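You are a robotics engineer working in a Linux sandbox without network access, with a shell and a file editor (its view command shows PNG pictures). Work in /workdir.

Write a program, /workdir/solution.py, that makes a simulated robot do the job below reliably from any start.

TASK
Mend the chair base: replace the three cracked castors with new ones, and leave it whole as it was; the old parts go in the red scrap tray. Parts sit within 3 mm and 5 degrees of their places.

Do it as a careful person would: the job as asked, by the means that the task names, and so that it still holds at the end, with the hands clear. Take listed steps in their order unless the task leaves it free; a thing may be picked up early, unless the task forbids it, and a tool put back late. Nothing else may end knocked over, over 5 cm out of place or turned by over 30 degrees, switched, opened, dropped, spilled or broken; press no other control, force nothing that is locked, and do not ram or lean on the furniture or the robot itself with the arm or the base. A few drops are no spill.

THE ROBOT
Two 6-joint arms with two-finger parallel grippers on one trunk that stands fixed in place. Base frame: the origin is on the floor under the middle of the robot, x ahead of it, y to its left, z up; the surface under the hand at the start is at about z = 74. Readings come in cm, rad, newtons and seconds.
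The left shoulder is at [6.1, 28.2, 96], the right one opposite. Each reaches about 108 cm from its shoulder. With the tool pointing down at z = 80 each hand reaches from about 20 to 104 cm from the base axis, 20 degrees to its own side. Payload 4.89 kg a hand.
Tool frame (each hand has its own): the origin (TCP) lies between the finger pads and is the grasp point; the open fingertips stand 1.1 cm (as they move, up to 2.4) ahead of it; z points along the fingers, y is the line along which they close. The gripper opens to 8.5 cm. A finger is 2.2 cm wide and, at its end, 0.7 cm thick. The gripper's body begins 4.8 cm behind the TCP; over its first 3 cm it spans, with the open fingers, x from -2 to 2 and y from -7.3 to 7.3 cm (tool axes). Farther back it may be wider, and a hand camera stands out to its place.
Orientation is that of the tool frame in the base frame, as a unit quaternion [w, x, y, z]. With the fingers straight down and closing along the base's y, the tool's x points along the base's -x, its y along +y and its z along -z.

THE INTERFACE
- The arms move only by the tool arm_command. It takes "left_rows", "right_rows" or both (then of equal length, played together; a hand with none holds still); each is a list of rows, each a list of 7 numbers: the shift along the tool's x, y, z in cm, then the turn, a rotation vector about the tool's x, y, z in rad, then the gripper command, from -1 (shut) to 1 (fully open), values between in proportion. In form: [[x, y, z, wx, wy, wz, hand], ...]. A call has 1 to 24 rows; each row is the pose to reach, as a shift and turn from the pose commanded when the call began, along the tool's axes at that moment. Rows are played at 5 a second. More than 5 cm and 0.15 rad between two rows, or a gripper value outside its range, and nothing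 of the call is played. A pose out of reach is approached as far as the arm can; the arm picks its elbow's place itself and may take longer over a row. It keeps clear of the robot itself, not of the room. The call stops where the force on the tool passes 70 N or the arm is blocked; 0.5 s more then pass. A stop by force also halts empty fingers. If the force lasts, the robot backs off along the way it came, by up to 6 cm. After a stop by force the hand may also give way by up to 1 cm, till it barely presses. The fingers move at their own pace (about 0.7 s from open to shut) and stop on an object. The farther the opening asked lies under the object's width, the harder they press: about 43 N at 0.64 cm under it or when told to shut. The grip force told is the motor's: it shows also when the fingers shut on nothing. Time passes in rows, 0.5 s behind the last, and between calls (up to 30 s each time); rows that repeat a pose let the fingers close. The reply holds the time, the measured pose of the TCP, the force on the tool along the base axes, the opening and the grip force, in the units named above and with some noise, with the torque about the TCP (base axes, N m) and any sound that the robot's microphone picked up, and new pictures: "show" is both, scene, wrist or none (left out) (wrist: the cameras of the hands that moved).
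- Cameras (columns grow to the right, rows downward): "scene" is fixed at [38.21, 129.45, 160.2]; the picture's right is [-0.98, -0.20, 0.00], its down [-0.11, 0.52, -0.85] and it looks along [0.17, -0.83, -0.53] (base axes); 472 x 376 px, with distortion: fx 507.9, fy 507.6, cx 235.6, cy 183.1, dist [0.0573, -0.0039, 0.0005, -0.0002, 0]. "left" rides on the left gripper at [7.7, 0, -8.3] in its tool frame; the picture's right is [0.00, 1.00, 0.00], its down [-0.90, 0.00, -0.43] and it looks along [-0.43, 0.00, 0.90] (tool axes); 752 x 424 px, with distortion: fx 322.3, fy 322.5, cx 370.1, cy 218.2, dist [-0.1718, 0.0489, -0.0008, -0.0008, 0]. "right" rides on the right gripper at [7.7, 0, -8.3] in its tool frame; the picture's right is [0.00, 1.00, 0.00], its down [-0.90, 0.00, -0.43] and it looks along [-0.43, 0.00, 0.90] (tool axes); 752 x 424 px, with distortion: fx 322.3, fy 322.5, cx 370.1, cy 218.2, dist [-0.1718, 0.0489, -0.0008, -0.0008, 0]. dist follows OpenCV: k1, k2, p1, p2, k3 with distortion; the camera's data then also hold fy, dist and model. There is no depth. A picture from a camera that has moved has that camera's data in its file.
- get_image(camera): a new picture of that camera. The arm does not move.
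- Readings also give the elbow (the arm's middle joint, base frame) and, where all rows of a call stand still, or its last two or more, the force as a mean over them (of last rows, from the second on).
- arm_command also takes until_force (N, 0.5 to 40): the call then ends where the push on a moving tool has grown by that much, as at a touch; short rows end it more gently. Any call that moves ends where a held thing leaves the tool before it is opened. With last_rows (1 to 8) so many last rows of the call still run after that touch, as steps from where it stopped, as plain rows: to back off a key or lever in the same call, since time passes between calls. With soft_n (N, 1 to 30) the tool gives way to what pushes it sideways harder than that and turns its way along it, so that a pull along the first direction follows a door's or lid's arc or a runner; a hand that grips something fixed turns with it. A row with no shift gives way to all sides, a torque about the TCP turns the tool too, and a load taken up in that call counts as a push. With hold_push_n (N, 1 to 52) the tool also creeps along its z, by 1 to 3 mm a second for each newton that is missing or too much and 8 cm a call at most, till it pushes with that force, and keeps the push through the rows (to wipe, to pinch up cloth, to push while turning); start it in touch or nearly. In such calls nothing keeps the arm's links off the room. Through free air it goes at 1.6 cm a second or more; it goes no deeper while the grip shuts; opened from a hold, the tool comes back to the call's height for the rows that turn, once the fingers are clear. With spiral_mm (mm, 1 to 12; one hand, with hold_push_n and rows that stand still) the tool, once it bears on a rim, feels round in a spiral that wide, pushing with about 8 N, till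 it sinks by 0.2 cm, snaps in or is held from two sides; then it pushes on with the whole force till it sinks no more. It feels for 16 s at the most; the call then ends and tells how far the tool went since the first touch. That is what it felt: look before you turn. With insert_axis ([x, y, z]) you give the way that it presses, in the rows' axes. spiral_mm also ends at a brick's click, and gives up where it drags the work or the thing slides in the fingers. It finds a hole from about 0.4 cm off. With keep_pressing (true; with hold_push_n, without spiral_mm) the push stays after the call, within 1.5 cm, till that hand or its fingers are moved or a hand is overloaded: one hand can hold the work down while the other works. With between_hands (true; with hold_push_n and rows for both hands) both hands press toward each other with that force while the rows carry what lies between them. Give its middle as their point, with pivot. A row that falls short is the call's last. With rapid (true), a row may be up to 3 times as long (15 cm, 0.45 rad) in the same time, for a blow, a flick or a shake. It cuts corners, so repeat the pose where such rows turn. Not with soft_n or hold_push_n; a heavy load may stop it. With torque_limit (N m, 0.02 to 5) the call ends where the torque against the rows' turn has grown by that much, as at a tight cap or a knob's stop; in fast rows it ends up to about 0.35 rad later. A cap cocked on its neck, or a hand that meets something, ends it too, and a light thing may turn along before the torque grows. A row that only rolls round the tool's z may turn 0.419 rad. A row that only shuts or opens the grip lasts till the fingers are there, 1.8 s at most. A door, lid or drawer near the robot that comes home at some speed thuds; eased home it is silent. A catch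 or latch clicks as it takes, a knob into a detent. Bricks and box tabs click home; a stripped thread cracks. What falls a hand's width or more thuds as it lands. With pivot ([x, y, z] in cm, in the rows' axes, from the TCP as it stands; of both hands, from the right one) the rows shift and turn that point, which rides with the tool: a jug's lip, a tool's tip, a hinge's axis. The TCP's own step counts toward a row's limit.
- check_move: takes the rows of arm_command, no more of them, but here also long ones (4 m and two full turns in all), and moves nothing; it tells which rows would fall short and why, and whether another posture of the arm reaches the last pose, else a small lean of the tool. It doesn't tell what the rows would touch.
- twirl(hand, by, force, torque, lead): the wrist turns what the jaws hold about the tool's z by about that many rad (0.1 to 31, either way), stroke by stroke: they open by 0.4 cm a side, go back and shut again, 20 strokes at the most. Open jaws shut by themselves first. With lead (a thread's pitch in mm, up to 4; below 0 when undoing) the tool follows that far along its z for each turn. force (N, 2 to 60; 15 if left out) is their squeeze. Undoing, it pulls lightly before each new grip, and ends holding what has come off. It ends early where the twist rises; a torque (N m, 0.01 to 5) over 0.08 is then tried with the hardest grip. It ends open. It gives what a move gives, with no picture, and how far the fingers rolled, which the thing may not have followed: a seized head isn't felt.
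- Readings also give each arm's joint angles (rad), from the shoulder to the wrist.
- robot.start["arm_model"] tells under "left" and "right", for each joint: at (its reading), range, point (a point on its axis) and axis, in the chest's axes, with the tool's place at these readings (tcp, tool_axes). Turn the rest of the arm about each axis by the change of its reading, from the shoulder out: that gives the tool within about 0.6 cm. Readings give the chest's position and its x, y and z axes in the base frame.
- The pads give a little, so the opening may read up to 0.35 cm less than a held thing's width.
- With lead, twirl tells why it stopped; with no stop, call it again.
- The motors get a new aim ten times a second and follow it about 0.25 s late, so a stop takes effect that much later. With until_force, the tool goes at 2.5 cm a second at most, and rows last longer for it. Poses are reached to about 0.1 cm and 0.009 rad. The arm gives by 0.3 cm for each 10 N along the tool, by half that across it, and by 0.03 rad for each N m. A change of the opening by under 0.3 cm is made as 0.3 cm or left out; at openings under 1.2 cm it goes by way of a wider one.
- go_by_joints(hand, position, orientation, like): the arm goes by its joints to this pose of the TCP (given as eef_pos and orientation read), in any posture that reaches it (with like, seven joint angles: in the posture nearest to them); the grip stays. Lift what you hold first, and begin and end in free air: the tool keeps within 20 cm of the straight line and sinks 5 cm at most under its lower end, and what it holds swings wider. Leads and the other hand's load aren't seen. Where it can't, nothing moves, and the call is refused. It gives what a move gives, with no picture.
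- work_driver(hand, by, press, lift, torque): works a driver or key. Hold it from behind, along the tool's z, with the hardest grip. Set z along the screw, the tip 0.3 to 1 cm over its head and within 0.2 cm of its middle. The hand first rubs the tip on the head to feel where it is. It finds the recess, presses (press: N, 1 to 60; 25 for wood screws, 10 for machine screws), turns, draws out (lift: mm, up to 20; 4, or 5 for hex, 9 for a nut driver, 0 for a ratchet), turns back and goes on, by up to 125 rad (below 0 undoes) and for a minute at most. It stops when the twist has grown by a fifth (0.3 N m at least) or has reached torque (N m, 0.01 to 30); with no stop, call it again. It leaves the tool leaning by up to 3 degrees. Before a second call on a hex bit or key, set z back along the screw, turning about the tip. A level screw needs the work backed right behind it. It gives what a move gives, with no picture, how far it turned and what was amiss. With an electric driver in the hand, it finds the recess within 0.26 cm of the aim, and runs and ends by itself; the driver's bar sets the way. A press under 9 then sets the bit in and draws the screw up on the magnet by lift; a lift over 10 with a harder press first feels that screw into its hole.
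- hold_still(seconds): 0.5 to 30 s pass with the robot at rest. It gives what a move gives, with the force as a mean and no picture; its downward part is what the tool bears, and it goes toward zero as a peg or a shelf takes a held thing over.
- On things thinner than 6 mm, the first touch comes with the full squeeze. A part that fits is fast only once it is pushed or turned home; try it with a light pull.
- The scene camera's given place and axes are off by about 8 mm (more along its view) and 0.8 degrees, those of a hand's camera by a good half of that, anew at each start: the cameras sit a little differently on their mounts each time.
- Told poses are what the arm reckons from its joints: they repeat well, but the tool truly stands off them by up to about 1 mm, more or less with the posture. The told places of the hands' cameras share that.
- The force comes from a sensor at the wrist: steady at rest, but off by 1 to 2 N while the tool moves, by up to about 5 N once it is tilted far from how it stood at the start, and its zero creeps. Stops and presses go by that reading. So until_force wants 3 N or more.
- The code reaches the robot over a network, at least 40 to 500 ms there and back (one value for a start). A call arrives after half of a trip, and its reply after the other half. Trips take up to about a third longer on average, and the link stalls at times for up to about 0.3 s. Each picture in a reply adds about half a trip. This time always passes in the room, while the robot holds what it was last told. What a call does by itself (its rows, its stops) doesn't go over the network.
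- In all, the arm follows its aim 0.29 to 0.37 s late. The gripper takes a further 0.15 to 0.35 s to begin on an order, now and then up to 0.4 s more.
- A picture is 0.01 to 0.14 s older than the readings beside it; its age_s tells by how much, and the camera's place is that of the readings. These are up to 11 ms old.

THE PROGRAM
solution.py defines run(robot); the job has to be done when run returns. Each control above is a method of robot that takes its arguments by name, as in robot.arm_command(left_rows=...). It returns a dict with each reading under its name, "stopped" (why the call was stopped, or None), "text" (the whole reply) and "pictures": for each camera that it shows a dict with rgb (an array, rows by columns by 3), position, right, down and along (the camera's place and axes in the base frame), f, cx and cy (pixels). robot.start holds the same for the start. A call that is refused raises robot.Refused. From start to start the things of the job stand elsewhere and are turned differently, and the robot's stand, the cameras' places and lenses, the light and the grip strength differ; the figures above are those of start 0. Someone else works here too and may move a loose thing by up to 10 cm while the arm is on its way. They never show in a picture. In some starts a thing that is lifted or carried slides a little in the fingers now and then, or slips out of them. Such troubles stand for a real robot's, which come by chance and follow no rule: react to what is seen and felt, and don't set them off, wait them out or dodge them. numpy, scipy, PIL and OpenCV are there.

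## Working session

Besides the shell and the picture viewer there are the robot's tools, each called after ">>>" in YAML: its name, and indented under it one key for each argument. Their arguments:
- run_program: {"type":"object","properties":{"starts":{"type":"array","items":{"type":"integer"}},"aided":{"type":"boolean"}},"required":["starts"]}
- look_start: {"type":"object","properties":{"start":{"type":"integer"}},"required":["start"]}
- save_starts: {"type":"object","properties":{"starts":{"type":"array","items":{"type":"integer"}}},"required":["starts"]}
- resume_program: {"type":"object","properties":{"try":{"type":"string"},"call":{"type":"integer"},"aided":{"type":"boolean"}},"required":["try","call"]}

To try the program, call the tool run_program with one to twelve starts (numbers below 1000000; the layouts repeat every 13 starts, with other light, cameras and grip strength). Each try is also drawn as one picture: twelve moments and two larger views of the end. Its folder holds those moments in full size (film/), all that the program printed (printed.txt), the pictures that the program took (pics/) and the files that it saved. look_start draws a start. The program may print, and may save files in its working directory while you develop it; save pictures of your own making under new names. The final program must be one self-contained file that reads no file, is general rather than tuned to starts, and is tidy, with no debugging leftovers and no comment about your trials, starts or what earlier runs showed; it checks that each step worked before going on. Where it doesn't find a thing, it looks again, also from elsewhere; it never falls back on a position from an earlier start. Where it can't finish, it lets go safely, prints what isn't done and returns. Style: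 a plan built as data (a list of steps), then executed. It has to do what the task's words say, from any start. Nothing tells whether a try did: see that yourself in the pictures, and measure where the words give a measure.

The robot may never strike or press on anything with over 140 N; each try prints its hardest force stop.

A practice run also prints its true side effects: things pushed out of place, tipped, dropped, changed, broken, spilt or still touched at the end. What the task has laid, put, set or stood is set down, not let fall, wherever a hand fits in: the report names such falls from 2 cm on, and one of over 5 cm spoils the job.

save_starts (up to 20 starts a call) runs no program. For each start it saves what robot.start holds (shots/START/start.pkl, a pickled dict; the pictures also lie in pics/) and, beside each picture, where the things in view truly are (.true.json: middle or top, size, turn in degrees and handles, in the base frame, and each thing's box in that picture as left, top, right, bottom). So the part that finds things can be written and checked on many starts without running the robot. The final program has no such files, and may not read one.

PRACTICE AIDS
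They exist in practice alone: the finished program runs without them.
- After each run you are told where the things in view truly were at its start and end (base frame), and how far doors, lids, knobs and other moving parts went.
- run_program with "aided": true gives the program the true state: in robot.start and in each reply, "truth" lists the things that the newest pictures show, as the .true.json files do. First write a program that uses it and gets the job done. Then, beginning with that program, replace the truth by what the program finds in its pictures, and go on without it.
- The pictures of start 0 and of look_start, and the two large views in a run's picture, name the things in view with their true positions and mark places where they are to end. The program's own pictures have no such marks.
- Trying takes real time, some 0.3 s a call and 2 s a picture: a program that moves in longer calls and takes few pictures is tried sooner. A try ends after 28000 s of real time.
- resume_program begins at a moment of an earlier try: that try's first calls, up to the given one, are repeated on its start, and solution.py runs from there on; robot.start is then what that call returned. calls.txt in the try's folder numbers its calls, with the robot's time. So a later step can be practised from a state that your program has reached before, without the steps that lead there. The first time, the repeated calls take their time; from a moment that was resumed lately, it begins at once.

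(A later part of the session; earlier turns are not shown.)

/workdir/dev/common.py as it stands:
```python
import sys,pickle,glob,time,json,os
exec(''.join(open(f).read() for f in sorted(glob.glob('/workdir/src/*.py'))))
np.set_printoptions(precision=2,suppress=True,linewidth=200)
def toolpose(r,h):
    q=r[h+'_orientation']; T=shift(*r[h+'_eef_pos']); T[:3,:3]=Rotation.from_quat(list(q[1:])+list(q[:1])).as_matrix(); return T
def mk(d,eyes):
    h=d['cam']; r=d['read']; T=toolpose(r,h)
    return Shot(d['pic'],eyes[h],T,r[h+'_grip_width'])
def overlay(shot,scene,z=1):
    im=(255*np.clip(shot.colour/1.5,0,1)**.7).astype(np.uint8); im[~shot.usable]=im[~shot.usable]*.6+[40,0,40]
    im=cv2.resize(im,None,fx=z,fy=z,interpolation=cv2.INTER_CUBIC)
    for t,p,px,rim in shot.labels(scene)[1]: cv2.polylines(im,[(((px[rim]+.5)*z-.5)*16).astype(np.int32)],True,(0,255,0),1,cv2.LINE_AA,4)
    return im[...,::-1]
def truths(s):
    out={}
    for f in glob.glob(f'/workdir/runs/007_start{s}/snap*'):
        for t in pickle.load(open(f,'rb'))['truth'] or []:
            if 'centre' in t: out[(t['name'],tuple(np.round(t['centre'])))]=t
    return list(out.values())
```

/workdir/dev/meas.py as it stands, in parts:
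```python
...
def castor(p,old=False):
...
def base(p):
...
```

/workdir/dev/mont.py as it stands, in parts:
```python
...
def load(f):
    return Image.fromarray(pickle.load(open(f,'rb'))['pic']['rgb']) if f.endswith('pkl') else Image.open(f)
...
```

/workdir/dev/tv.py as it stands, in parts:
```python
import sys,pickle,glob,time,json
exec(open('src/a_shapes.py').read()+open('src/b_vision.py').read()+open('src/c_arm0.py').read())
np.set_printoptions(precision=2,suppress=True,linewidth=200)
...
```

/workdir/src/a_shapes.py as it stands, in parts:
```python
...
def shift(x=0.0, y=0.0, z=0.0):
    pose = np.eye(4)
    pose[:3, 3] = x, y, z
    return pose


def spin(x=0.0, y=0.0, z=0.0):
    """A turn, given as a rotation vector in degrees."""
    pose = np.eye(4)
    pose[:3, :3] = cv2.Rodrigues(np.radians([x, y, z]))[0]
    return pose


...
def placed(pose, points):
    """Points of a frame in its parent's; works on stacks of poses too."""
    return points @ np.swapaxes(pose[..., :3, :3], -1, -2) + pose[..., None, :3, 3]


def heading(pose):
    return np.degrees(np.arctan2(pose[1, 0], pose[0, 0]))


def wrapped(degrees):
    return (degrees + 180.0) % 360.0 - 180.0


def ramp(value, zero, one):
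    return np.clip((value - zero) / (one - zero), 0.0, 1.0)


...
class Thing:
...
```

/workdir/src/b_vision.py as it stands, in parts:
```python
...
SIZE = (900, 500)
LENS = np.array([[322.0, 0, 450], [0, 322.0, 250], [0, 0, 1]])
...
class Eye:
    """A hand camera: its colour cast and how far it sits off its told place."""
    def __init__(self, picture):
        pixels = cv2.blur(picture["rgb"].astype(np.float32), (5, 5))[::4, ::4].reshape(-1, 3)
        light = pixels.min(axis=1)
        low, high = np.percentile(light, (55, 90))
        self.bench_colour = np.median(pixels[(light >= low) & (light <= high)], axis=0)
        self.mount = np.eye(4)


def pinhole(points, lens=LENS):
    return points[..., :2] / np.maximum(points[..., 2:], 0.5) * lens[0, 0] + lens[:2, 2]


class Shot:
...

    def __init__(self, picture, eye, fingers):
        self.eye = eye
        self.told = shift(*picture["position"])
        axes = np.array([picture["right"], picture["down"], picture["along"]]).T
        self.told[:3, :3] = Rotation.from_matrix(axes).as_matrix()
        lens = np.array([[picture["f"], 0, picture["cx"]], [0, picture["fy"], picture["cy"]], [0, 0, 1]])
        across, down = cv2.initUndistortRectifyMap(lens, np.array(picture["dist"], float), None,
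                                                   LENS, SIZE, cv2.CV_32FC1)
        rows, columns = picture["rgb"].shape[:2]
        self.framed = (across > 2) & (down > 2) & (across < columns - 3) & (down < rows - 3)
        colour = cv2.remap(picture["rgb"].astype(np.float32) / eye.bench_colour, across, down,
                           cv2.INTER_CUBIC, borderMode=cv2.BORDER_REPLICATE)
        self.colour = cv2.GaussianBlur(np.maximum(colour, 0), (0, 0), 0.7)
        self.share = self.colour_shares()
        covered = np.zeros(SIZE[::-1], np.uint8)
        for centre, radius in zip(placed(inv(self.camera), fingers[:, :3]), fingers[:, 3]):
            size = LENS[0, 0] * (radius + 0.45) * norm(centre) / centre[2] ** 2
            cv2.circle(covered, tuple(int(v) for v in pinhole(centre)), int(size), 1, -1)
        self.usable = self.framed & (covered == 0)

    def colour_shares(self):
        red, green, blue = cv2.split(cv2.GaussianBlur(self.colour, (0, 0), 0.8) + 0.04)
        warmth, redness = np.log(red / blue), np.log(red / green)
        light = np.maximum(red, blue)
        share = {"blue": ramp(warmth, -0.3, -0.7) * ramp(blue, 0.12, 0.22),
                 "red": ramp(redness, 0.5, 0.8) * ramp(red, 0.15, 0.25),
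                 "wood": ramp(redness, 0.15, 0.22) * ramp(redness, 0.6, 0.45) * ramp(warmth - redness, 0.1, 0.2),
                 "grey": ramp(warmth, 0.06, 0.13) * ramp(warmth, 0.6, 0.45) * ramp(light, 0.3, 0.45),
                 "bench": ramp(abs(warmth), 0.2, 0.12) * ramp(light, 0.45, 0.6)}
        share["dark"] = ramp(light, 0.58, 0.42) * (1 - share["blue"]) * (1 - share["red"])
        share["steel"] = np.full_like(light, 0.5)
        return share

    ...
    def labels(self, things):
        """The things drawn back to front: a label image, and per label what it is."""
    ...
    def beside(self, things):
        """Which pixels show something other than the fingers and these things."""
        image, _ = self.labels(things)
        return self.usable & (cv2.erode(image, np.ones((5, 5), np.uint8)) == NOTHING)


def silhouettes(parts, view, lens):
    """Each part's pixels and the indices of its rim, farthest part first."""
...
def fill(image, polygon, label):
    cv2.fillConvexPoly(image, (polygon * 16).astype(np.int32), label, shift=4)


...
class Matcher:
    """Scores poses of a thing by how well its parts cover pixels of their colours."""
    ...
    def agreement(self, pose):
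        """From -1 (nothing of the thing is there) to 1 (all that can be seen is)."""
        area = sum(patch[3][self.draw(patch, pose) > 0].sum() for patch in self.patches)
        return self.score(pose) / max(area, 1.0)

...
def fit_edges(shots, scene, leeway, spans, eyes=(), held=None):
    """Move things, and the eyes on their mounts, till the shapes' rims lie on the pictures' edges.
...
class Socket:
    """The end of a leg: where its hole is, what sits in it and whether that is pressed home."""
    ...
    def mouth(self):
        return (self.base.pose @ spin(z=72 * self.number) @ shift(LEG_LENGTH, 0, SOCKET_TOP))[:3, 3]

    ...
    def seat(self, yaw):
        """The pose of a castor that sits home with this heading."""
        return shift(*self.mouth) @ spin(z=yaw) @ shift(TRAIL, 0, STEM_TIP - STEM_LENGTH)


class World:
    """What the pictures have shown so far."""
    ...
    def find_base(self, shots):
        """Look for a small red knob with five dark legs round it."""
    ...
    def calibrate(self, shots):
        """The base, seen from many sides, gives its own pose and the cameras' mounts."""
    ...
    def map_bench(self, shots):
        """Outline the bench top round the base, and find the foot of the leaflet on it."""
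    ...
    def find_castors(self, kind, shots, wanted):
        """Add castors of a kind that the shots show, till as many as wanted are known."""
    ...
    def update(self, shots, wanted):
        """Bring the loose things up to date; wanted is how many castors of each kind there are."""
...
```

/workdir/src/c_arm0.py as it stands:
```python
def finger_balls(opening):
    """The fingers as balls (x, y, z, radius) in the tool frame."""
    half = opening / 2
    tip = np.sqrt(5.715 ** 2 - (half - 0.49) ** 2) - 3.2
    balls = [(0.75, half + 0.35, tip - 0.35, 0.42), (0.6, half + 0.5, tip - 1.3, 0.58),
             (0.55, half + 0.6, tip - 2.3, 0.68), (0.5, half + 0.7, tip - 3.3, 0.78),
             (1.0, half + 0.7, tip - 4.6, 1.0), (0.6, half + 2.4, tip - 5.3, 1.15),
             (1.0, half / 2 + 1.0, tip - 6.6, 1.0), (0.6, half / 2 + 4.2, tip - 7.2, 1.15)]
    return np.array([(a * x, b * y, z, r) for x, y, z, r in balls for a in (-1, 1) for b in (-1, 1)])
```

View /workdir/b.png

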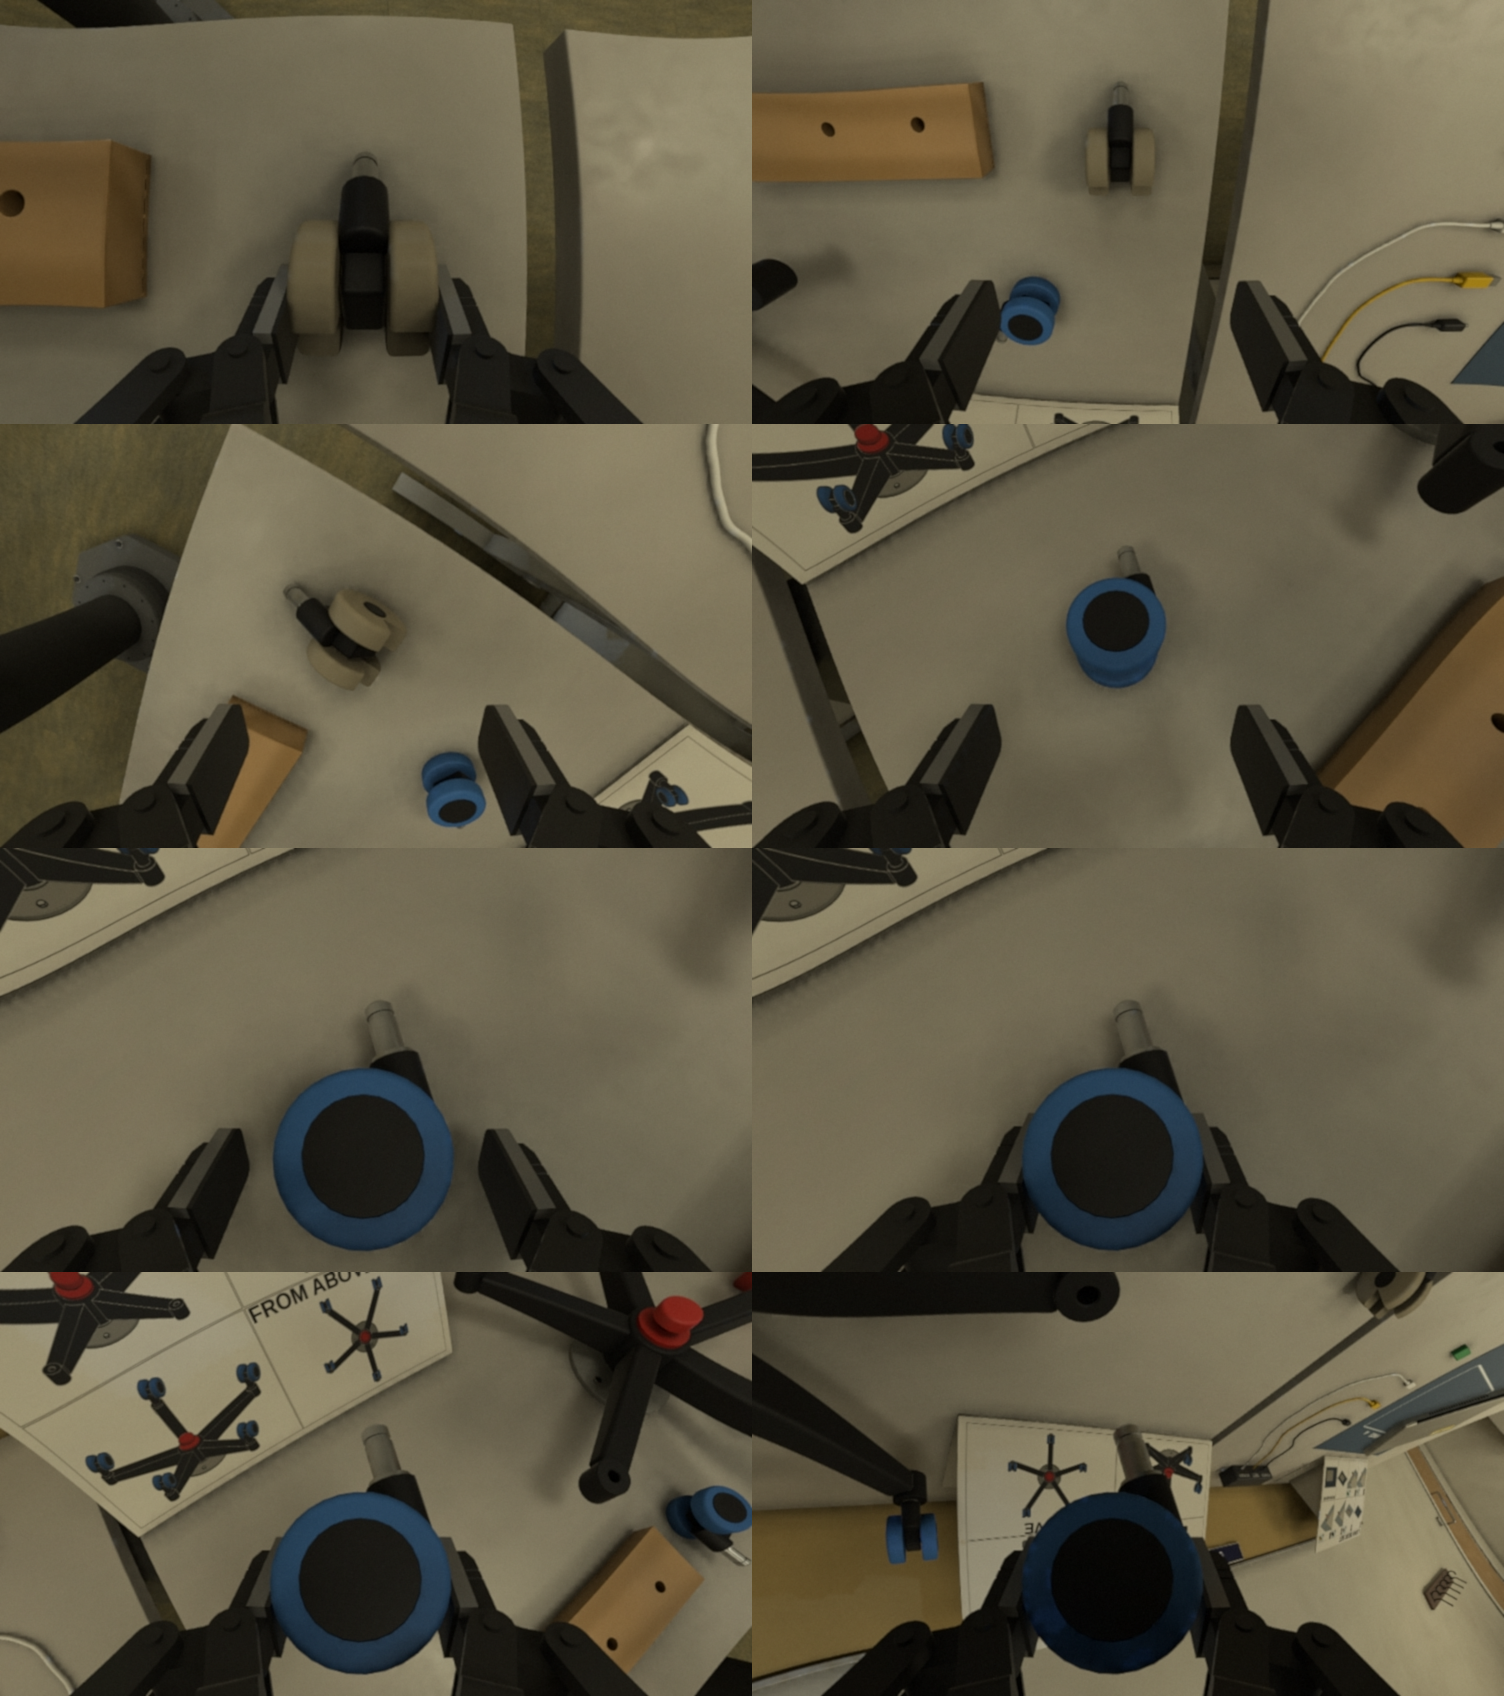

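```bash
cd /workdir && python3 - <<'E'
s=open('src/b_vision.py').read()
s=s.replace('''    def __init__(self, picture, eye, fingers):
        self.eye = eye
''','''    def __init__(self, picture, eye, tool, opening):
        self.eye, self.tool = eye, tool
''')
a=s.index("        for centre, radius in zip(placed(inv(self.camera), fingers"); b=s.index("        self.usable = self.framed")
s=s[:a]+'''        for _, pixels, rim in silhouettes(finger_parts(opening), inv(self.camera) @ tool, LENS):
            fill(covered, pixels[rim], 1)
'''+s[b:]
open('src/b_vision.py','w').write(s)
open('src/c_arm0.py','a').write('''

def finger_parts(opening):
    """The fingers as they hide things from the hand's camera, with some margin."""
    half = opening / 2
    tip = np.sqrt(5.715 ** 2 - (half - 0.49) ** 2) - 3.2
    pad = [(1.5, half - 0.3, tip + 0.3), (1.5, half + 1.1, tip + 0.3), (1.5, half - 0.3, tip - 4), (1.5, half + 1.9, tip - 4)]
    link = [(2.1, half - 0.3, tip - 3.7), (2.1, half + 3.4, tip - 4.3), (2.1, half / 2, tip - 6.5), (2.1, half + 4.5, tip - 6.5)]
    return [Part(np.array([(a * x, side * y, z) for x, y, z in piece for a in (-1, 1)]), "dark")
            for piece in (pad, link) for side in (-1, 1)]
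''')
E
cat > dev/cs.py <<'E'
exec(open('/workdir/dev/common.py').read())
rows={}; cache={}
for s in range(1,13):
    st=pickle.load(open(f'shots/{s}/start.pkl','rb')); eyes={h:Eye(st['pictures'][h]) for h in('left','right')}
    shots=[mk(pickle.load(open(f,'rb')),eyes) for f in sorted(glob.glob(f'runs/007_start{s}/snap*'))]
    hub=pickle.load(open(f'runs/007_start{s}/hub.pkl','rb'))
    w=World(); w.base=Thing('base',shift(*hub)@spin(z=36)); w.sockets=[Socket(n,w.base) for n in range(5)]
    for k in w.sockets: k.castor=Thing('cracked' if k.mouth[0]<hub[0] else 'new',k.seat(0))
    fit_edges(shots,[w.base],{w.base:(.1,.1,.1,0,0,.1)},(10,5,3),list(eyes.values()))
    for t in truths(s):
        if t['name']=='castor block': w.props['block']=Thing('block',shift(*t['centre'][:2],74)@spin(z=t['yaw']))
        if t['name']=='red scrap tray': w.props['tray']=Thing('tray',shift(*t['centre'][:2],74)@spin(z=t['yaw']))
        if t['name']=='blue castor' and t['tilt']==90:
            a=np.radians(t['yaw']+14); w.loose.append(Thing('new',shift(t['centre'][0]-1.5*np.cos(a),t['centre'][1]-1.5*np.sin(a),76.35)@spin(z=t['yaw']+14-90)@spin(x=90)))
    acc={}
    for i,sh in enumerate(shots):
        im,drawn=sh.labels(w.scene)
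        r,g,b=cv2.split(cv2.GaussianBlur(sh.colour,(0,0),.8)+.04)
        F=np.dstack([np.log(r/b),np.log(r/g),np.maximum(r,b)])
        for l,(t,p,_,_) in enumerate(drawn):
            if t in w.loose: continue
            m=cv2.erode((im==l).astype(np.uint8),np.ones((5,5),np.uint8)).astype(bool)&sh.usable
            acc.setdefault((t.kind+'-'+p.colour,i//5),[]).append(F[m])
        P=np.array([[hub[0]+x,hub[1]+y,74] for x in np.arange(-24,12,.5) for y in np.arange(-45,45,.5)]); px=pinhole(placed(inv(sh.camera),P)).astype(int)
        ok=(px>0).all(1)&(px<SIZE).all(1); px=px[ok]; free=sh.beside(w.scene)
        px=px[free[px[:,1],px[:,0]]]; acc.setdefault(('bench',i//5),[]).append(F[px[:,1],px[:,0]])
    for (k,c),v in acc.items():
        v=np.vstack(v)
        if len(v)>50: rows.setdefault(k,[]).append(np.percentile(v,[5,25,50,75,95],axis=0).T)
    if s==7: cv2.imwrite('a.png',np.hstack([overlay(shots[0],w.scene),overlay(shots[7],w.scene)]))
for k,v in rows.items():
    v=np.array(v); print(k,len(v))
    for j,n in enumerate(('warm','red','light')): print('   ',n,'min',v[:,j].min(0),'med',np.median(v[:,j],0),'max',v[:,j].max(0))
E
python3 dev/cs.py
```

```text
block-wood 24
    warm min [-1.11 -0.17  0.4   0.46  0.52] med [0.36 0.42 0.48 0.51 0.57] max [0.44 0.49 0.52 0.56 0.6 ]
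    red min [-0.55 -0.04  0.16  0.17  0.19] med [0.15 0.17 0.18 0.19 0.21] max [0.16 0.18 0.19 0.2  0.22]
    light min [0.13 0.57 0.88 0.96 1.02] med [0.62 0.99 1.05 1.15 1.24] max [0.87 1.19 1.28 1.36 1.42]
tray-red 24
    warm min [0.06 0.98 1.11 1.25 1.46] med [0.84 1.11 1.22 1.33 1.63] max [0.99 1.29 1.42 1.5  1.82]
    red min [0.03 0.96 1.04 1.16 1.31] med [0.82 1.04 1.13 1.2  1.42] max [0.89 1.14 1.27 1.32 1.57]
    light min [0.42 0.6  0.73 0.83 0.96] med [0.52 0.74 0.9  1.06 1.17] max [0.61 0.83 1.02 1.18 1.29]
base-dark 24
    warm min [-0.2  -0.08 -0.06 -0.04  0.01] med [-0.1  -0.04 -0.01  0.02  0.09] max [-0.04  0.01  0.04  0.08  0.16]
    red min [-0.07 -0.04 -0.04 -0.03 -0.01] med [-0.04 -0.02  0.    0.02  0.05] max [-0.01 -0.    0.01  0.03  0.08]
    light min [0.13 0.16 0.2  0.22 0.27] med [0.15 0.2  0.23 0.26 0.32] max [0.19 0.24 0.27 0.3  0.37]
base-red 24
    warm min [0.94 1.09 1.13 1.16 1.29] med [1.03 1.16 1.2  1.25 1.41] max [1.12 1.22 1.27 1.36 1.54]
    red min [0.96 1.05 1.07 1.1  1.19] med [1.   1.09 1.12 1.15 1.25] max [1.05 1.12 1.16 1.22 1.35]
    light min [0.62 0.82 0.94 0.98 1.03] med [0.72 0.91 1.08 1.14 1.2 ] max [0.83 1.02 1.2  1.28 1.47]
new-dark 24
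    warm min [-0.41 -0.23 -0.13 -0.07 -0.01] med [-0.22 -0.08 -0.03  0.01  0.08] max [-0.11 -0.02  0.02  0.06  0.16]
    red min [-0.16 -0.08 -0.06 -0.04 -0.02] med [-0.08 -0.03 -0.    0.02  0.06] max [-0.05 -0.01  0.01  0.03  0.09]
    light min [0.09 0.12 0.14 0.16 0.29] med [0.11 0.14 0.16 0.19 0.33] max [0.15 0.19 0.21 0.24 0.41]
new-blue 24
    warm min [-1.33 -1.23 -1.14 -1.09 -0.99] med [-1.17 -1.1  -1.06 -1.01 -0.92] max [-1.06 -1.02 -0.99 -0.96 -0.81]
    red min [-0.61 -0.57 -0.54 -0.51 -0.46] med [-0.59 -0.55 -0.52 -0.49 -0.44] max [-0.53 -0.51 -0.48 -0.46 -0.36]
    light min [0.36 0.73 0.9  0.98 1.11] med [0.5  0.85 1.06 1.16 1.27] max [0.63 1.05 1.23 1.32 1.62]
new-steel 24
    warm min [-0.21 -0.14 -0.08 -0.06 -0.04] med [-0.11 -0.05  0.    0.04  0.1 ] max [-0.01  0.03  0.06  0.1   0.17]
    red min [-0.09 -0.05 -0.04 -0.04 -0.02] med [-0.05 -0.02  0.    0.03  0.07] max [-0.01  0.01  0.03  0.05  0.11]
    light min [0.1  0.12 0.14 0.16 0.19] med [0.12 0.14 0.17 0.19 0.22] max [0.16 0.19 0.2  0.22 0.28]
cracked-dark 24
    warm min [-0.13 -0.08 -0.07 -0.03  0.07] med [-0.07 -0.03  0.02  0.08  0.22] max [-0.04  0.03  0.08  0.14  0.28]
    red min [-0.06 -0.05 -0.04 -0.03 -0.  ] med [-0.03 -0.01  0.    0.03  0.08] max [-0.01  0.    0.02  0.05  0.12]
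    light min [0.09 0.11 0.14 0.18 0.3 ] med [0.11 0.15 0.19 0.23 0.38] max [0.14 0.18 0.24 0.3  0.51]
cracked-grey 24
    warm min [-0.08  0.03  0.12  0.17  0.2 ] med [0.03 0.11 0.15 0.19 0.25] max [0.08 0.13 0.17 0.22 0.34]
    red min [-0.02  0.01  0.03  0.04  0.05] med [0.01 0.02 0.04 0.05 0.07] max [0.03 0.04 0.05 0.06 0.1 ]
    light min [0.29 0.46 0.6  0.7  0.86] med [0.34 0.52 0.66 0.83 0.98] max [0.41 0.63 0.73 0.93 1.14]
cracked-steel 24
    warm min [-0.25 -0.09 -0.07 -0.04  0.02] med [-0.09 -0.01  0.02  0.06  0.12] max [0.01 0.04 0.07 0.17 0.25]
    red min [-0.1  -0.05 -0.04 -0.03 -0.01] med [-0.04 -0.01  0.01  0.03  0.06] max [-0.01  0.01  0.03  0.06  0.12]
    light min [0.1  0.13 0.14 0.16 0.19] med [0.12 0.15 0.16 0.19 0.23] max [0.16 0.19 0.21 0.23 0.28]
bench 24
    warm min [-0.09 -0.05 -0.03 -0.01  0.01] med [-0.03 -0.01 -0.    0.    0.03] max [-0.02 -0.    0.01  0.03  0.05]
    red min [-0.03 -0.02 -0.01 -0.    0.01] med [-0.02 -0.01 -0.    0.    0.02] max [-0.01 -0.    0.01  0.01  0.03]
    light min [0.54 0.76 0.87 0.97 1.08] med [0.63 0.88 1.01 1.1  1.22] max [0.72 0.99 1.12 1.22 1.45]
```

View /workdir/a.png

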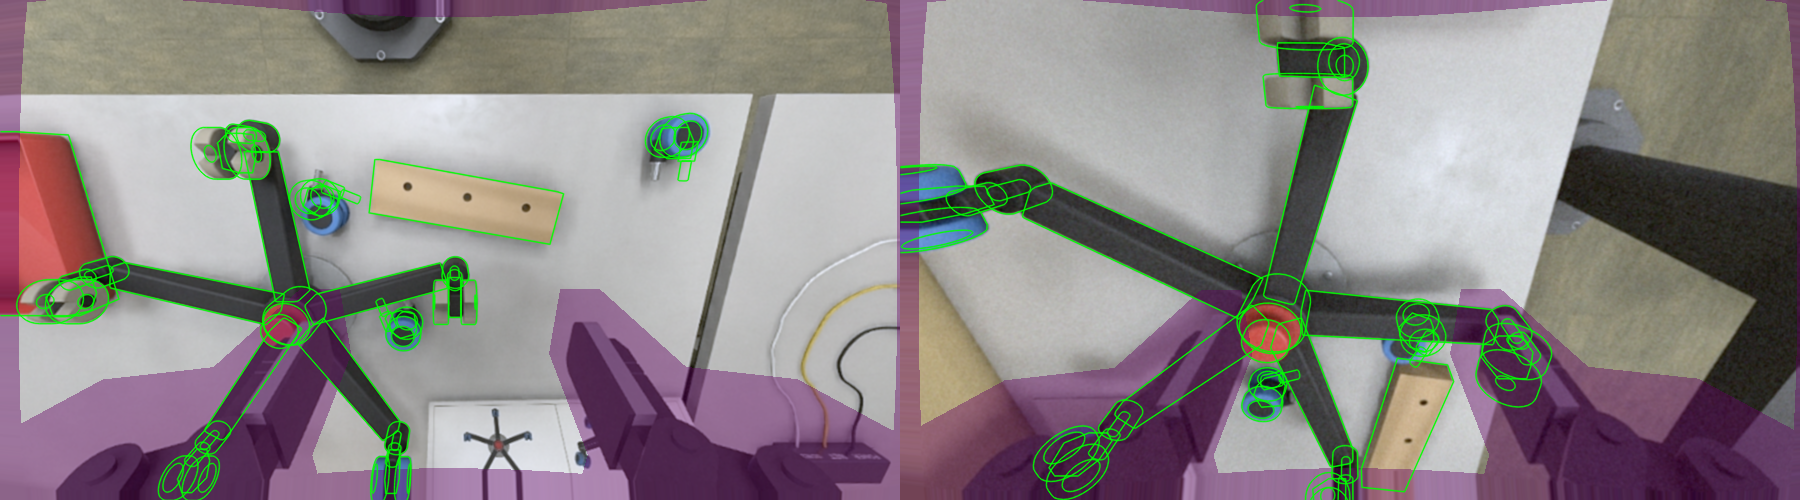

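```bash
cd /workdir && python3 - <<'E'
s=open('src/b_vision.py').read()
a=s.index('        share = {"blue"'); b=s.index('        share["steel"]')
s=s[:a]+'''        share = {"blue": ramp(warmth, -0.3, -0.7) * ramp(blue, 0.1, 0.18),
                 "red": ramp(redness, 0.4, 0.7) * ramp(red, 0.15, 0.25),
                 "wood": ramp(redness, 0.1, 0.14) * ramp(redness, 0.4, 0.3) * ramp(warmth - redness, 0.12, 0.2),
                 "grey": ramp(warmth - redness, 0.03, 0.07) * ramp(warmth, 0.38, 0.28) * ramp(light, 0.25, 0.35),
                 "bench": ramp(abs(warmth), 0.15, 0.08) * ramp(light, 0.45, 0.6)}
        share["dark"] = ramp(light, 0.48, 0.32) * (1 - share["blue"]) * (1 - share["red"])
'''+s[b:]
open('src/b_vision.py','w').write(s)
s=open('src/c_arm0.py').read()
a=s.index('    pad = '); b=s.index('    return [Part(')
s=s[:a]+'''    pad = [(1.2, half - 0.2, tip), (1.2, half + 1, tip), (1.3, half - 0.2, tip - 4), (1.3, half + 1.8, tip - 4)]
    link = [(1.6, half, tip - 4), (1.6, half + 2.6, tip - 4.7), (1.8, half / 2, tip - 6.5), (1.6, half + 3.5, tip - 6.5)]
'''+s[b:]
open('src/c_arm0.py','w').write(s)
E
cat > dev/tv.py <<'E'
exec(open('/workdir/dev/common.py').read())
cv2.setNumThreads(1)
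def one(s):
    out=[]; P=lambda *a: out.append(' '.join(map(str,a)))
    st=pickle.load(open(f'shots/{s}/start.pkl','rb')); eyes={h:Eye(st['pictures'][h]) for h in('left','right')}
    t0=time.time(); tt=[]
    ds=[pickle.load(open(f,'rb')) for f in sorted(glob.glob(f'runs/007_start{s}/snap*'))]
    shots=[mk(d,eyes) for d in ds]
    first=[mk(dict(cam=h,read=st,pic=st['pictures'][h]),eyes) for h in eyes]
    w=World(); ok=w.find_base(first); tt.append(time.time()-t0)
    hub=pickle.load(open(f'runs/007_start{s}/hub.pkl','rb'))
    P('==',s,ok, ok and w.base.place-hub)
    if not ok: w.find_base(shots[:1])
    w.calibrate(shots); tt.append(time.time()-t0)
    P('  base',w.base.place-hub,round(heading(w.base.pose),2),[(k.castor and k.castor.kind,round(float(wrapped(k.heading)),1), k.castor and round(float(Matcher(k.castor,shots,w.scene).agreement(k.castor.pose)),2)) for k in w.sockets])
    shots=[mk(d,eyes) for d in ds]
    w.map_bench(shots); tt.append(time.time()-t0)
    w.update(shots,dict(new=int(os.environ.get('N',5)),cracked=int(os.environ.get('C',3)))); tt.append(time.time()-t0)
    T=truths(s); names=dict(new='blue castor',cracked='cracked castor',tray='red scrap tray',block='castor block',leaflet='chair base leaflet')
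    off=dict(new=(-.19,0,-1.5),cracked=(-.19,0,-1.5),tray=(0,0,2.75),block=(0,0,1.4),leaflet=(9.65,0,13.3))
    for t in [*w.props.values(),*w.loose]:
        c=placed(t.pose,np.array(off[t.kind]))[0]; cand=[c-x['centre'] for x in T if x['name']==names[t.kind]]
        e=min(cand,key=norm) if cand else None
        if t.kind=='leaflet': P('   leaflet',c,e,heading(t.pose)); continue
        m=Matcher(t,shots,w.scene)
        P('  ',t.kind,t.place,'err',e,'BAD' if norm(e)>.25 else '','agree',round(m.agreement(t.pose),2) ,round(m.in_view,1))
    P('  ',np.array(tt))
    cv2.imwrite(f'/tmp/ov{s}.png',np.hstack([overlay(shots[0],w.scene),overlay(shots[1],w.scene),cv2.resize(np.dstack([w.bench*255]*3),(110,500))]))
    pickle.dump(dict(base=w.base.pose,props={k:t.pose for k,t in w.props.items()},loose=[t.pose for t in w.loose],bench=w.bench),open(f'dev/world{s}.pkl','wb'))
    return '\n'.join(out)
from multiprocessing import Pool
for r in Pool(2).imap(one,list(map(int,sys.argv[1:])) or range(1,13)): print(r)
E
OMP_NUM_THREADS=1 python3 dev/tv.py
```

```text
== 1 True [ 0.67 -0.5   0.  ]
  base [ 0.1  -0.05 -0.03] 35.98 [('new', -0.1, 0.65), ('cracked', -0.1, 0.61), ('cracked', -0.1, 0.71), ('cracked', -0.1, 0.45), ('new', -0.1, 0.62)]
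   leaflet [93.65 39.   87.27] None 0.0
   tray [ 57.94 -32.61  73.97] err [ 0.14 -0.31  0.02] BAD agree 0.8 3.2
   block [42.44 32.17 73.97] err [ 0.04 -0.13 -0.03]  agree 0.7 2.8
   new [51.93 32.55 76.17] err [ 0.06 -0.05 -0.13]  agree 0.57 4.0
   new [43.05 27.56 79.09] err [ 0.04 -0.05 -0.23]  agree 0.64 4.0
   [ 0.99  4.78  6.51 21.31]
== 2 True [ 0.17 -0.5   0.  ]
  base [ 0.13 -0.01  0.02] 35.95 [('new', -0.1, 0.67), (None, 0.0, None), ('cracked', -0.1, 0.61), (None, 0.0, None), ('new', -0.1, 0.67)]
   leaflet [93.65 35.   87.32] None 0.0
   tray [ 64.25 -36.72  74.02] err [ 0.25 -0.22  0.07] BAD agree 0.57 3.3
   block [45.86 25.   74.02] err [ 0.06 -0.    0.02]  agree 0.77 3.8
   new [69.25  8.62 76.36] err [0.06 0.03 0.06]  agree 0.68 3.9
   new [51.65  1.35 76.34] err [ 0.96 -1.43  0.04] BAD agree 0.66 4.0
   new [41.15  4.53 76.34] err [0.06 0.06 0.04]  agree 0.52 4.0
   cracked [ 85.34 -23.87  79.9 ] err [28.09  3.95 -4.48] BAD agree 0.65 3.8
   cracked [101.48 -11.52  78.92] err [43.49 14.55 -5.42] BAD agree 0.6 3.2
   [ 1.21  4.47  5.99 15.5 ]
== 3 True [-0.33  0.31  0.  ]
  base [ 0.03 -0.   -0.03] 35.97 [('new', -0.2, 0.61), (None, 0.0, None), ('cracked', -0.2, 0.58), (None, 0.0, None), ('new', -0.2, 0.62)]
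   leaflet [93.15 29.83 87.27] [ 0.35  0.63 -0.03] -1.0
   tray [ 57.04 -48.86  73.97] err [ 0.04 -0.36  0.02] BAD agree 0.82 3.4
   block [50.74 19.99 73.97] err [-0.06 -0.01 -0.03]  agree 0.77 3.9
   new [52.02 -0.43 76.31] err [0.88 1.38 0.01] BAD agree 0.52 4.0
   new [61.15 38.97 76.31] err [0.82 1.55 0.01] BAD agree 0.56 2.7
   [ 0.72  3.65  5.12 23.45]
== 4 True [-0.2  -0.19  0.  ]
  base [ 0.07  0.   -0.06] 36.13 [('new', -0.4, 0.66), (None, 0.0, None), ('cracked', -0.4, 0.59), (None, 0.0, None), ('new', -0.4, 0.6)]
   leaflet [88.65 50.   87.24] None 0.0
   tray [ 47.21 -28.83  73.94] err [ 0.21 -0.33 -0.01] BAD agree 0.81 3.4
   block [40.72 39.97 73.94] err [-0.08 -0.03 -0.06]  agree 0.76 3.9
   new [50.83 44.75 76.3 ] err [-0.08  0.    0.  ]  agree 0.59 4.0
   new [59.51 25.08 76.27] err [-0.12  0.04 -0.03]  agree 0.62 3.0
   cracked [28.85 31.2  81.46] err [-9.98 21.64 -2.65] BAD agree 0.6 4.0
   cracked [ 27.91 -17.52  79.95] err [-27.2   -5.44  -4.78] BAD agree 0.55 3.3
   [ 0.6   3.64  4.98 18.81]
== 5 True [ 0.11 -0.19  0.  ]
  base [0.16 0.03 0.02] 35.91 [('new', -0.1, 0.72), (None, 0.0, None), ('cracked', -0.1, 0.63), ('cracked', -0.1, 0.55), ('new', -0.1, 0.64)]
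   leaflet [92.65 49.83 87.32] None -1.0
   tray [ 52.1  -28.8   74.02] err [ 0.1  -0.3   0.07] BAD agree 0.85 3.3
   block [45.9  40.02 74.02] err [0.1  0.02 0.02]  agree 0.76 3.9
   new [55.67 51.88 76.34] err [0.08 0.12 0.04]  agree 0.59 4.0
   new [57.49 41.7  76.33] err [0.16 0.06 0.03]  agree 0.59 3.9
   new [43.87 58.9  76.16] err [ 0.12  0.09 -0.14]  agree 0.6 2.0
   [ 0.67  3.97  5.32 18.17]
== 6 True [0.49 0.19 0.  ]
  base [ 0.14 -0.04  0.01] 36.17 [('new', -0.3, 0.69), (None, 0.0, None), ('cracked', -0.3, 0.64), (None, 0.0, None), ('new', -0.3, 0.66)]
   leaflet [92.64 49.66 87.31] None -2.0
   tray [ 52.22 -28.89  74.01] err [ 0.22 -0.39  0.06] BAD agree 0.82 3.3
   new [65.13 23.76 76.33] err [-1.1  -1.2   0.03] BAD agree 0.64 3.1
   cracked [33.78 30.7  80.75] err [-10.1   20.89  -3.29] BAD agree 0.61 4.0
   cracked [32.99 32.08 76.38] err [-10.46  23.09  -8.33] BAD agree 0.46 1.7
   [ 0.64  3.65  4.97 18.94]
== 7 False False
  base [ 0.12  0.09 -0.08] 36.02 [('new', 0.2, 0.7), ('cracked', 0.2, 0.63), ('cracked', 0.2, 0.7), ('cracked', 0.2, 0.58), ('new', 0.2, 0.67)]
   leaflet [102.14  39.34  87.22] None 2.0
   tray [ 62.12 -38.76  73.92] err [ 0.12 -0.26 -0.03] BAD agree 0.85 3.3
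   new [77.71 15.07 76.24] err [ 0.69  1.74 -0.06] BAD agree 0.59 3.9
   new [60.34  5.02 76.25] err [ 0.77 -1.48 -0.05] BAD agree 0.55 3.8
   new [50.39 50.62 76.35] err [-0.    0.08  0.05]  agree 0.54 2.0
   [ 1.62  5.13  6.43 11.95]
== 8 True [ 0.49 -0.31  0.  ]
  base [ 0.02  0.06 -0.01] 36.12 [('new', -0.0, 0.66), ('cracked', -0.0, 0.48), ('cracked', -0.0, 0.66), (None, 0.0, None), ('new', -0.0, 0.64)]
   leaflet [98.15 39.   87.29] None 0.0
   tray [ 72.97 -30.43  73.99] err [0.07 0.17 0.04]  agree 0.63 3.3
   block [50.7  30.   73.99] err [-0.1   0.   -0.01]  agree 0.77 3.9
   new [73.32 33.81 76.36] err [-0.12  0.1   0.06]  agree 0.55 3.8
   cracked [ 37.61 -23.68  76.15] err [-10.9  -24.71  -8.15] BAD agree 0.65 4.0
   [ 0.73  4.14  5.45 22.16]
== 9 True [ 0.17 -1.    0.  ]
  base [0.06 0.02 0.  ] 36.07 [('new', 0.1, 0.63), ('cracked', 0.1, 0.62), ('cracked', 0.1, 0.67), ('cracked', 0.1, 0.47), ('new', 0.1, 0.59)]
   leaflet [80.15 36.   87.3 ] [0.15 1.2  0.  ] 0.0
   tray [ 47.16 -43.86  74.  ] err [ 0.16 -0.36  0.05] BAD agree 0.84 3.3
   block [40.69 25.01 74.  ] err [-0.11  0.01  0.  ]  agree 0.77 3.9
   new [50.72 29.03 76.34] err [-0.11  0.09  0.04]  agree 0.53 4.0
   new [46.   44.57 76.31] err [1.34 0.98 0.01] BAD agree 0.53 2.0
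   [ 0.64  3.9   5.27 16.83]
== 10 True [0.67 0.25 0.  ]
  base [ 0.08  0.01 -0.05] 36.04 [('new', 0.0, 0.68), ('cracked', 0.0, 0.48), ('cracked', 0.0, 0.7), (None, 0.0, None), ('new', 0.0, 0.65)]
   leaflet [103.65  44.    87.25] None 0.0
   tray [ 62.02 -33.82  73.95] err [ 0.02 -0.32 -0.  ] BAD agree 0.82 3.4
   new [85.77 33.54 76.33] err [-0.05 -0.01  0.03]  agree 0.53 3.8
   new [61.76 42.89 76.31] err [-0.06  0.04  0.01]  agree 0.53 4.0
   new [75.77 20.27 76.3 ] err [-0.03  0.05  0.  ]  agree 0.65 3.6
   [ 0.66  4.16  5.6  21.96]
== 11 True [-0.2   0.12  0.  ]
  base [ 0.14 -0.03 -0.1 ] 36.01 [('new', -0.2, 0.61), (None, 0.0, None), ('cracked', -0.2, 0.67), (None, 0.0, None), ('new', -0.2, 0.64)]
   leaflet [93.64 44.66 87.2 ] None -2.0
   tray [ 64.87 -22.31  73.9 ] err [ 0.37 -0.11 -0.05] BAD agree 0.66 3.3
   block [109.91  -4.9   73.9 ] err [ 64.11 -39.9   -0.1 ] BAD agree 0.5 2.1
   new [64.47 18.47 76.25] err [-1.18 -1.12 -0.05] BAD agree 0.57 2.7
   cracked [33.04 27.52 78.1 ] err [-10.54  23.46  -6.2 ] BAD agree 0.68 4.0
   cracked [ 32.62 -18.88  76.01] err [-10.87 -24.93  -8.29] BAD agree 0.54 4.0
   [ 0.66  3.83  5.11 26.83]
== 12 True [-0.01 -0.5   0.  ]
  base [0.11 0.06 0.02] 36.01 [('new', 0.1, 0.67), ('cracked', 0.1, 0.56), ('cracked', 0.1, 0.7), (None, 0.0, None), ('new', 0.1, 0.65)]
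   leaflet [93.65 40.   87.32] None 0.0
   tray [ 52.09 -38.72  74.02] err [ 0.09 -0.22  0.07]  agree 0.77 3.3
   new [60.03 42.85 76.39] err [1.02 1.27 0.09] BAD agree 0.55 4.0
   new [57.13 29.83 76.38] err [0.03 0.04 0.08]  agree 0.56 4.0
   new [51.17  5.11 76.35] err [-0.    0.09  0.05]  agree 0.55 3.9
   cracked [102.74 -76.52  77.41] err [ 45.54 -53.95  -6.76] BAD agree 0.53 1.9
   [ 0.72  4.16  5.45 14.5 ]
```

```bash
cd /workdir && cat > dev/dbg.py <<'E'
exec(open('/workdir/dev/common.py').read())
s=int(sys.argv[1])
st=pickle.load(open(f'shots/{s}/start.pkl','rb')); eyes={h:Eye(st['pictures'][h]) for h in('left','right')}
ds=[pickle.load(open(f,'rb')) for f in sorted(glob.glob(f'runs/007_start{s}/snap*'))]
shots=[mk(d,eyes) for d in ds]
w=World(); w.find_base(shots[:1]); w.calibrate(shots); shots=[mk(d,eyes) for d in ds]; w.map_bench(shots); w.find_castors('new',shots,5)
for k in w.sockets:
    if not k.castor: k.castor=Thing('cracked',k.seat(0))
rows=[]
for t in [w.sockets[1].castor,w.sockets[2].castor,*w.loose]:
    row=[];row2=[]
    for sh in shots:
        c=placed(inv(sh.camera),t.place)[0]; p=pinhole(c); r=6.5*322/c[2]
        if not(0<p[0]<900 and 0<p[1]<500) or not sh.usable[int(p[1]),int(p[0])]: continue
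        M=np.array([[2*r/220,0,p[0]-r],[0,2*r/220,p[1]-r]]); W=lambda im: cv2.warpAffine(im,M,(220,220),flags=cv2.INTER_CUBIC|cv2.WARP_INVERSE_MAP)
        a=W((255*np.clip(sh.colour/1.5,0,1)**.7).astype(np.uint8))
        b=W((255*np.dstack([sh.share['grey'],sh.share['dark'],sh.share['blue']])).astype(np.uint8))
        for part,px,rim in silhouettes(t.parts,inv(sh.camera)@t.pose,LENS): cv2.polylines(b,[((px[rim]-p+r)*220/2/r*16).astype(np.int32)],True,(255,255,255),1,cv2.LINE_AA,4)
        row.append(np.vstack([a,b]))
    row=(row+[0*row[0]]*8)[:8]; rows.append(np.hstack(row))
cv2.imwrite('a.png',np.vstack(rows)[...,::-1])
E
python3 dev/dbg.py 3
```

```text
(no output)
```

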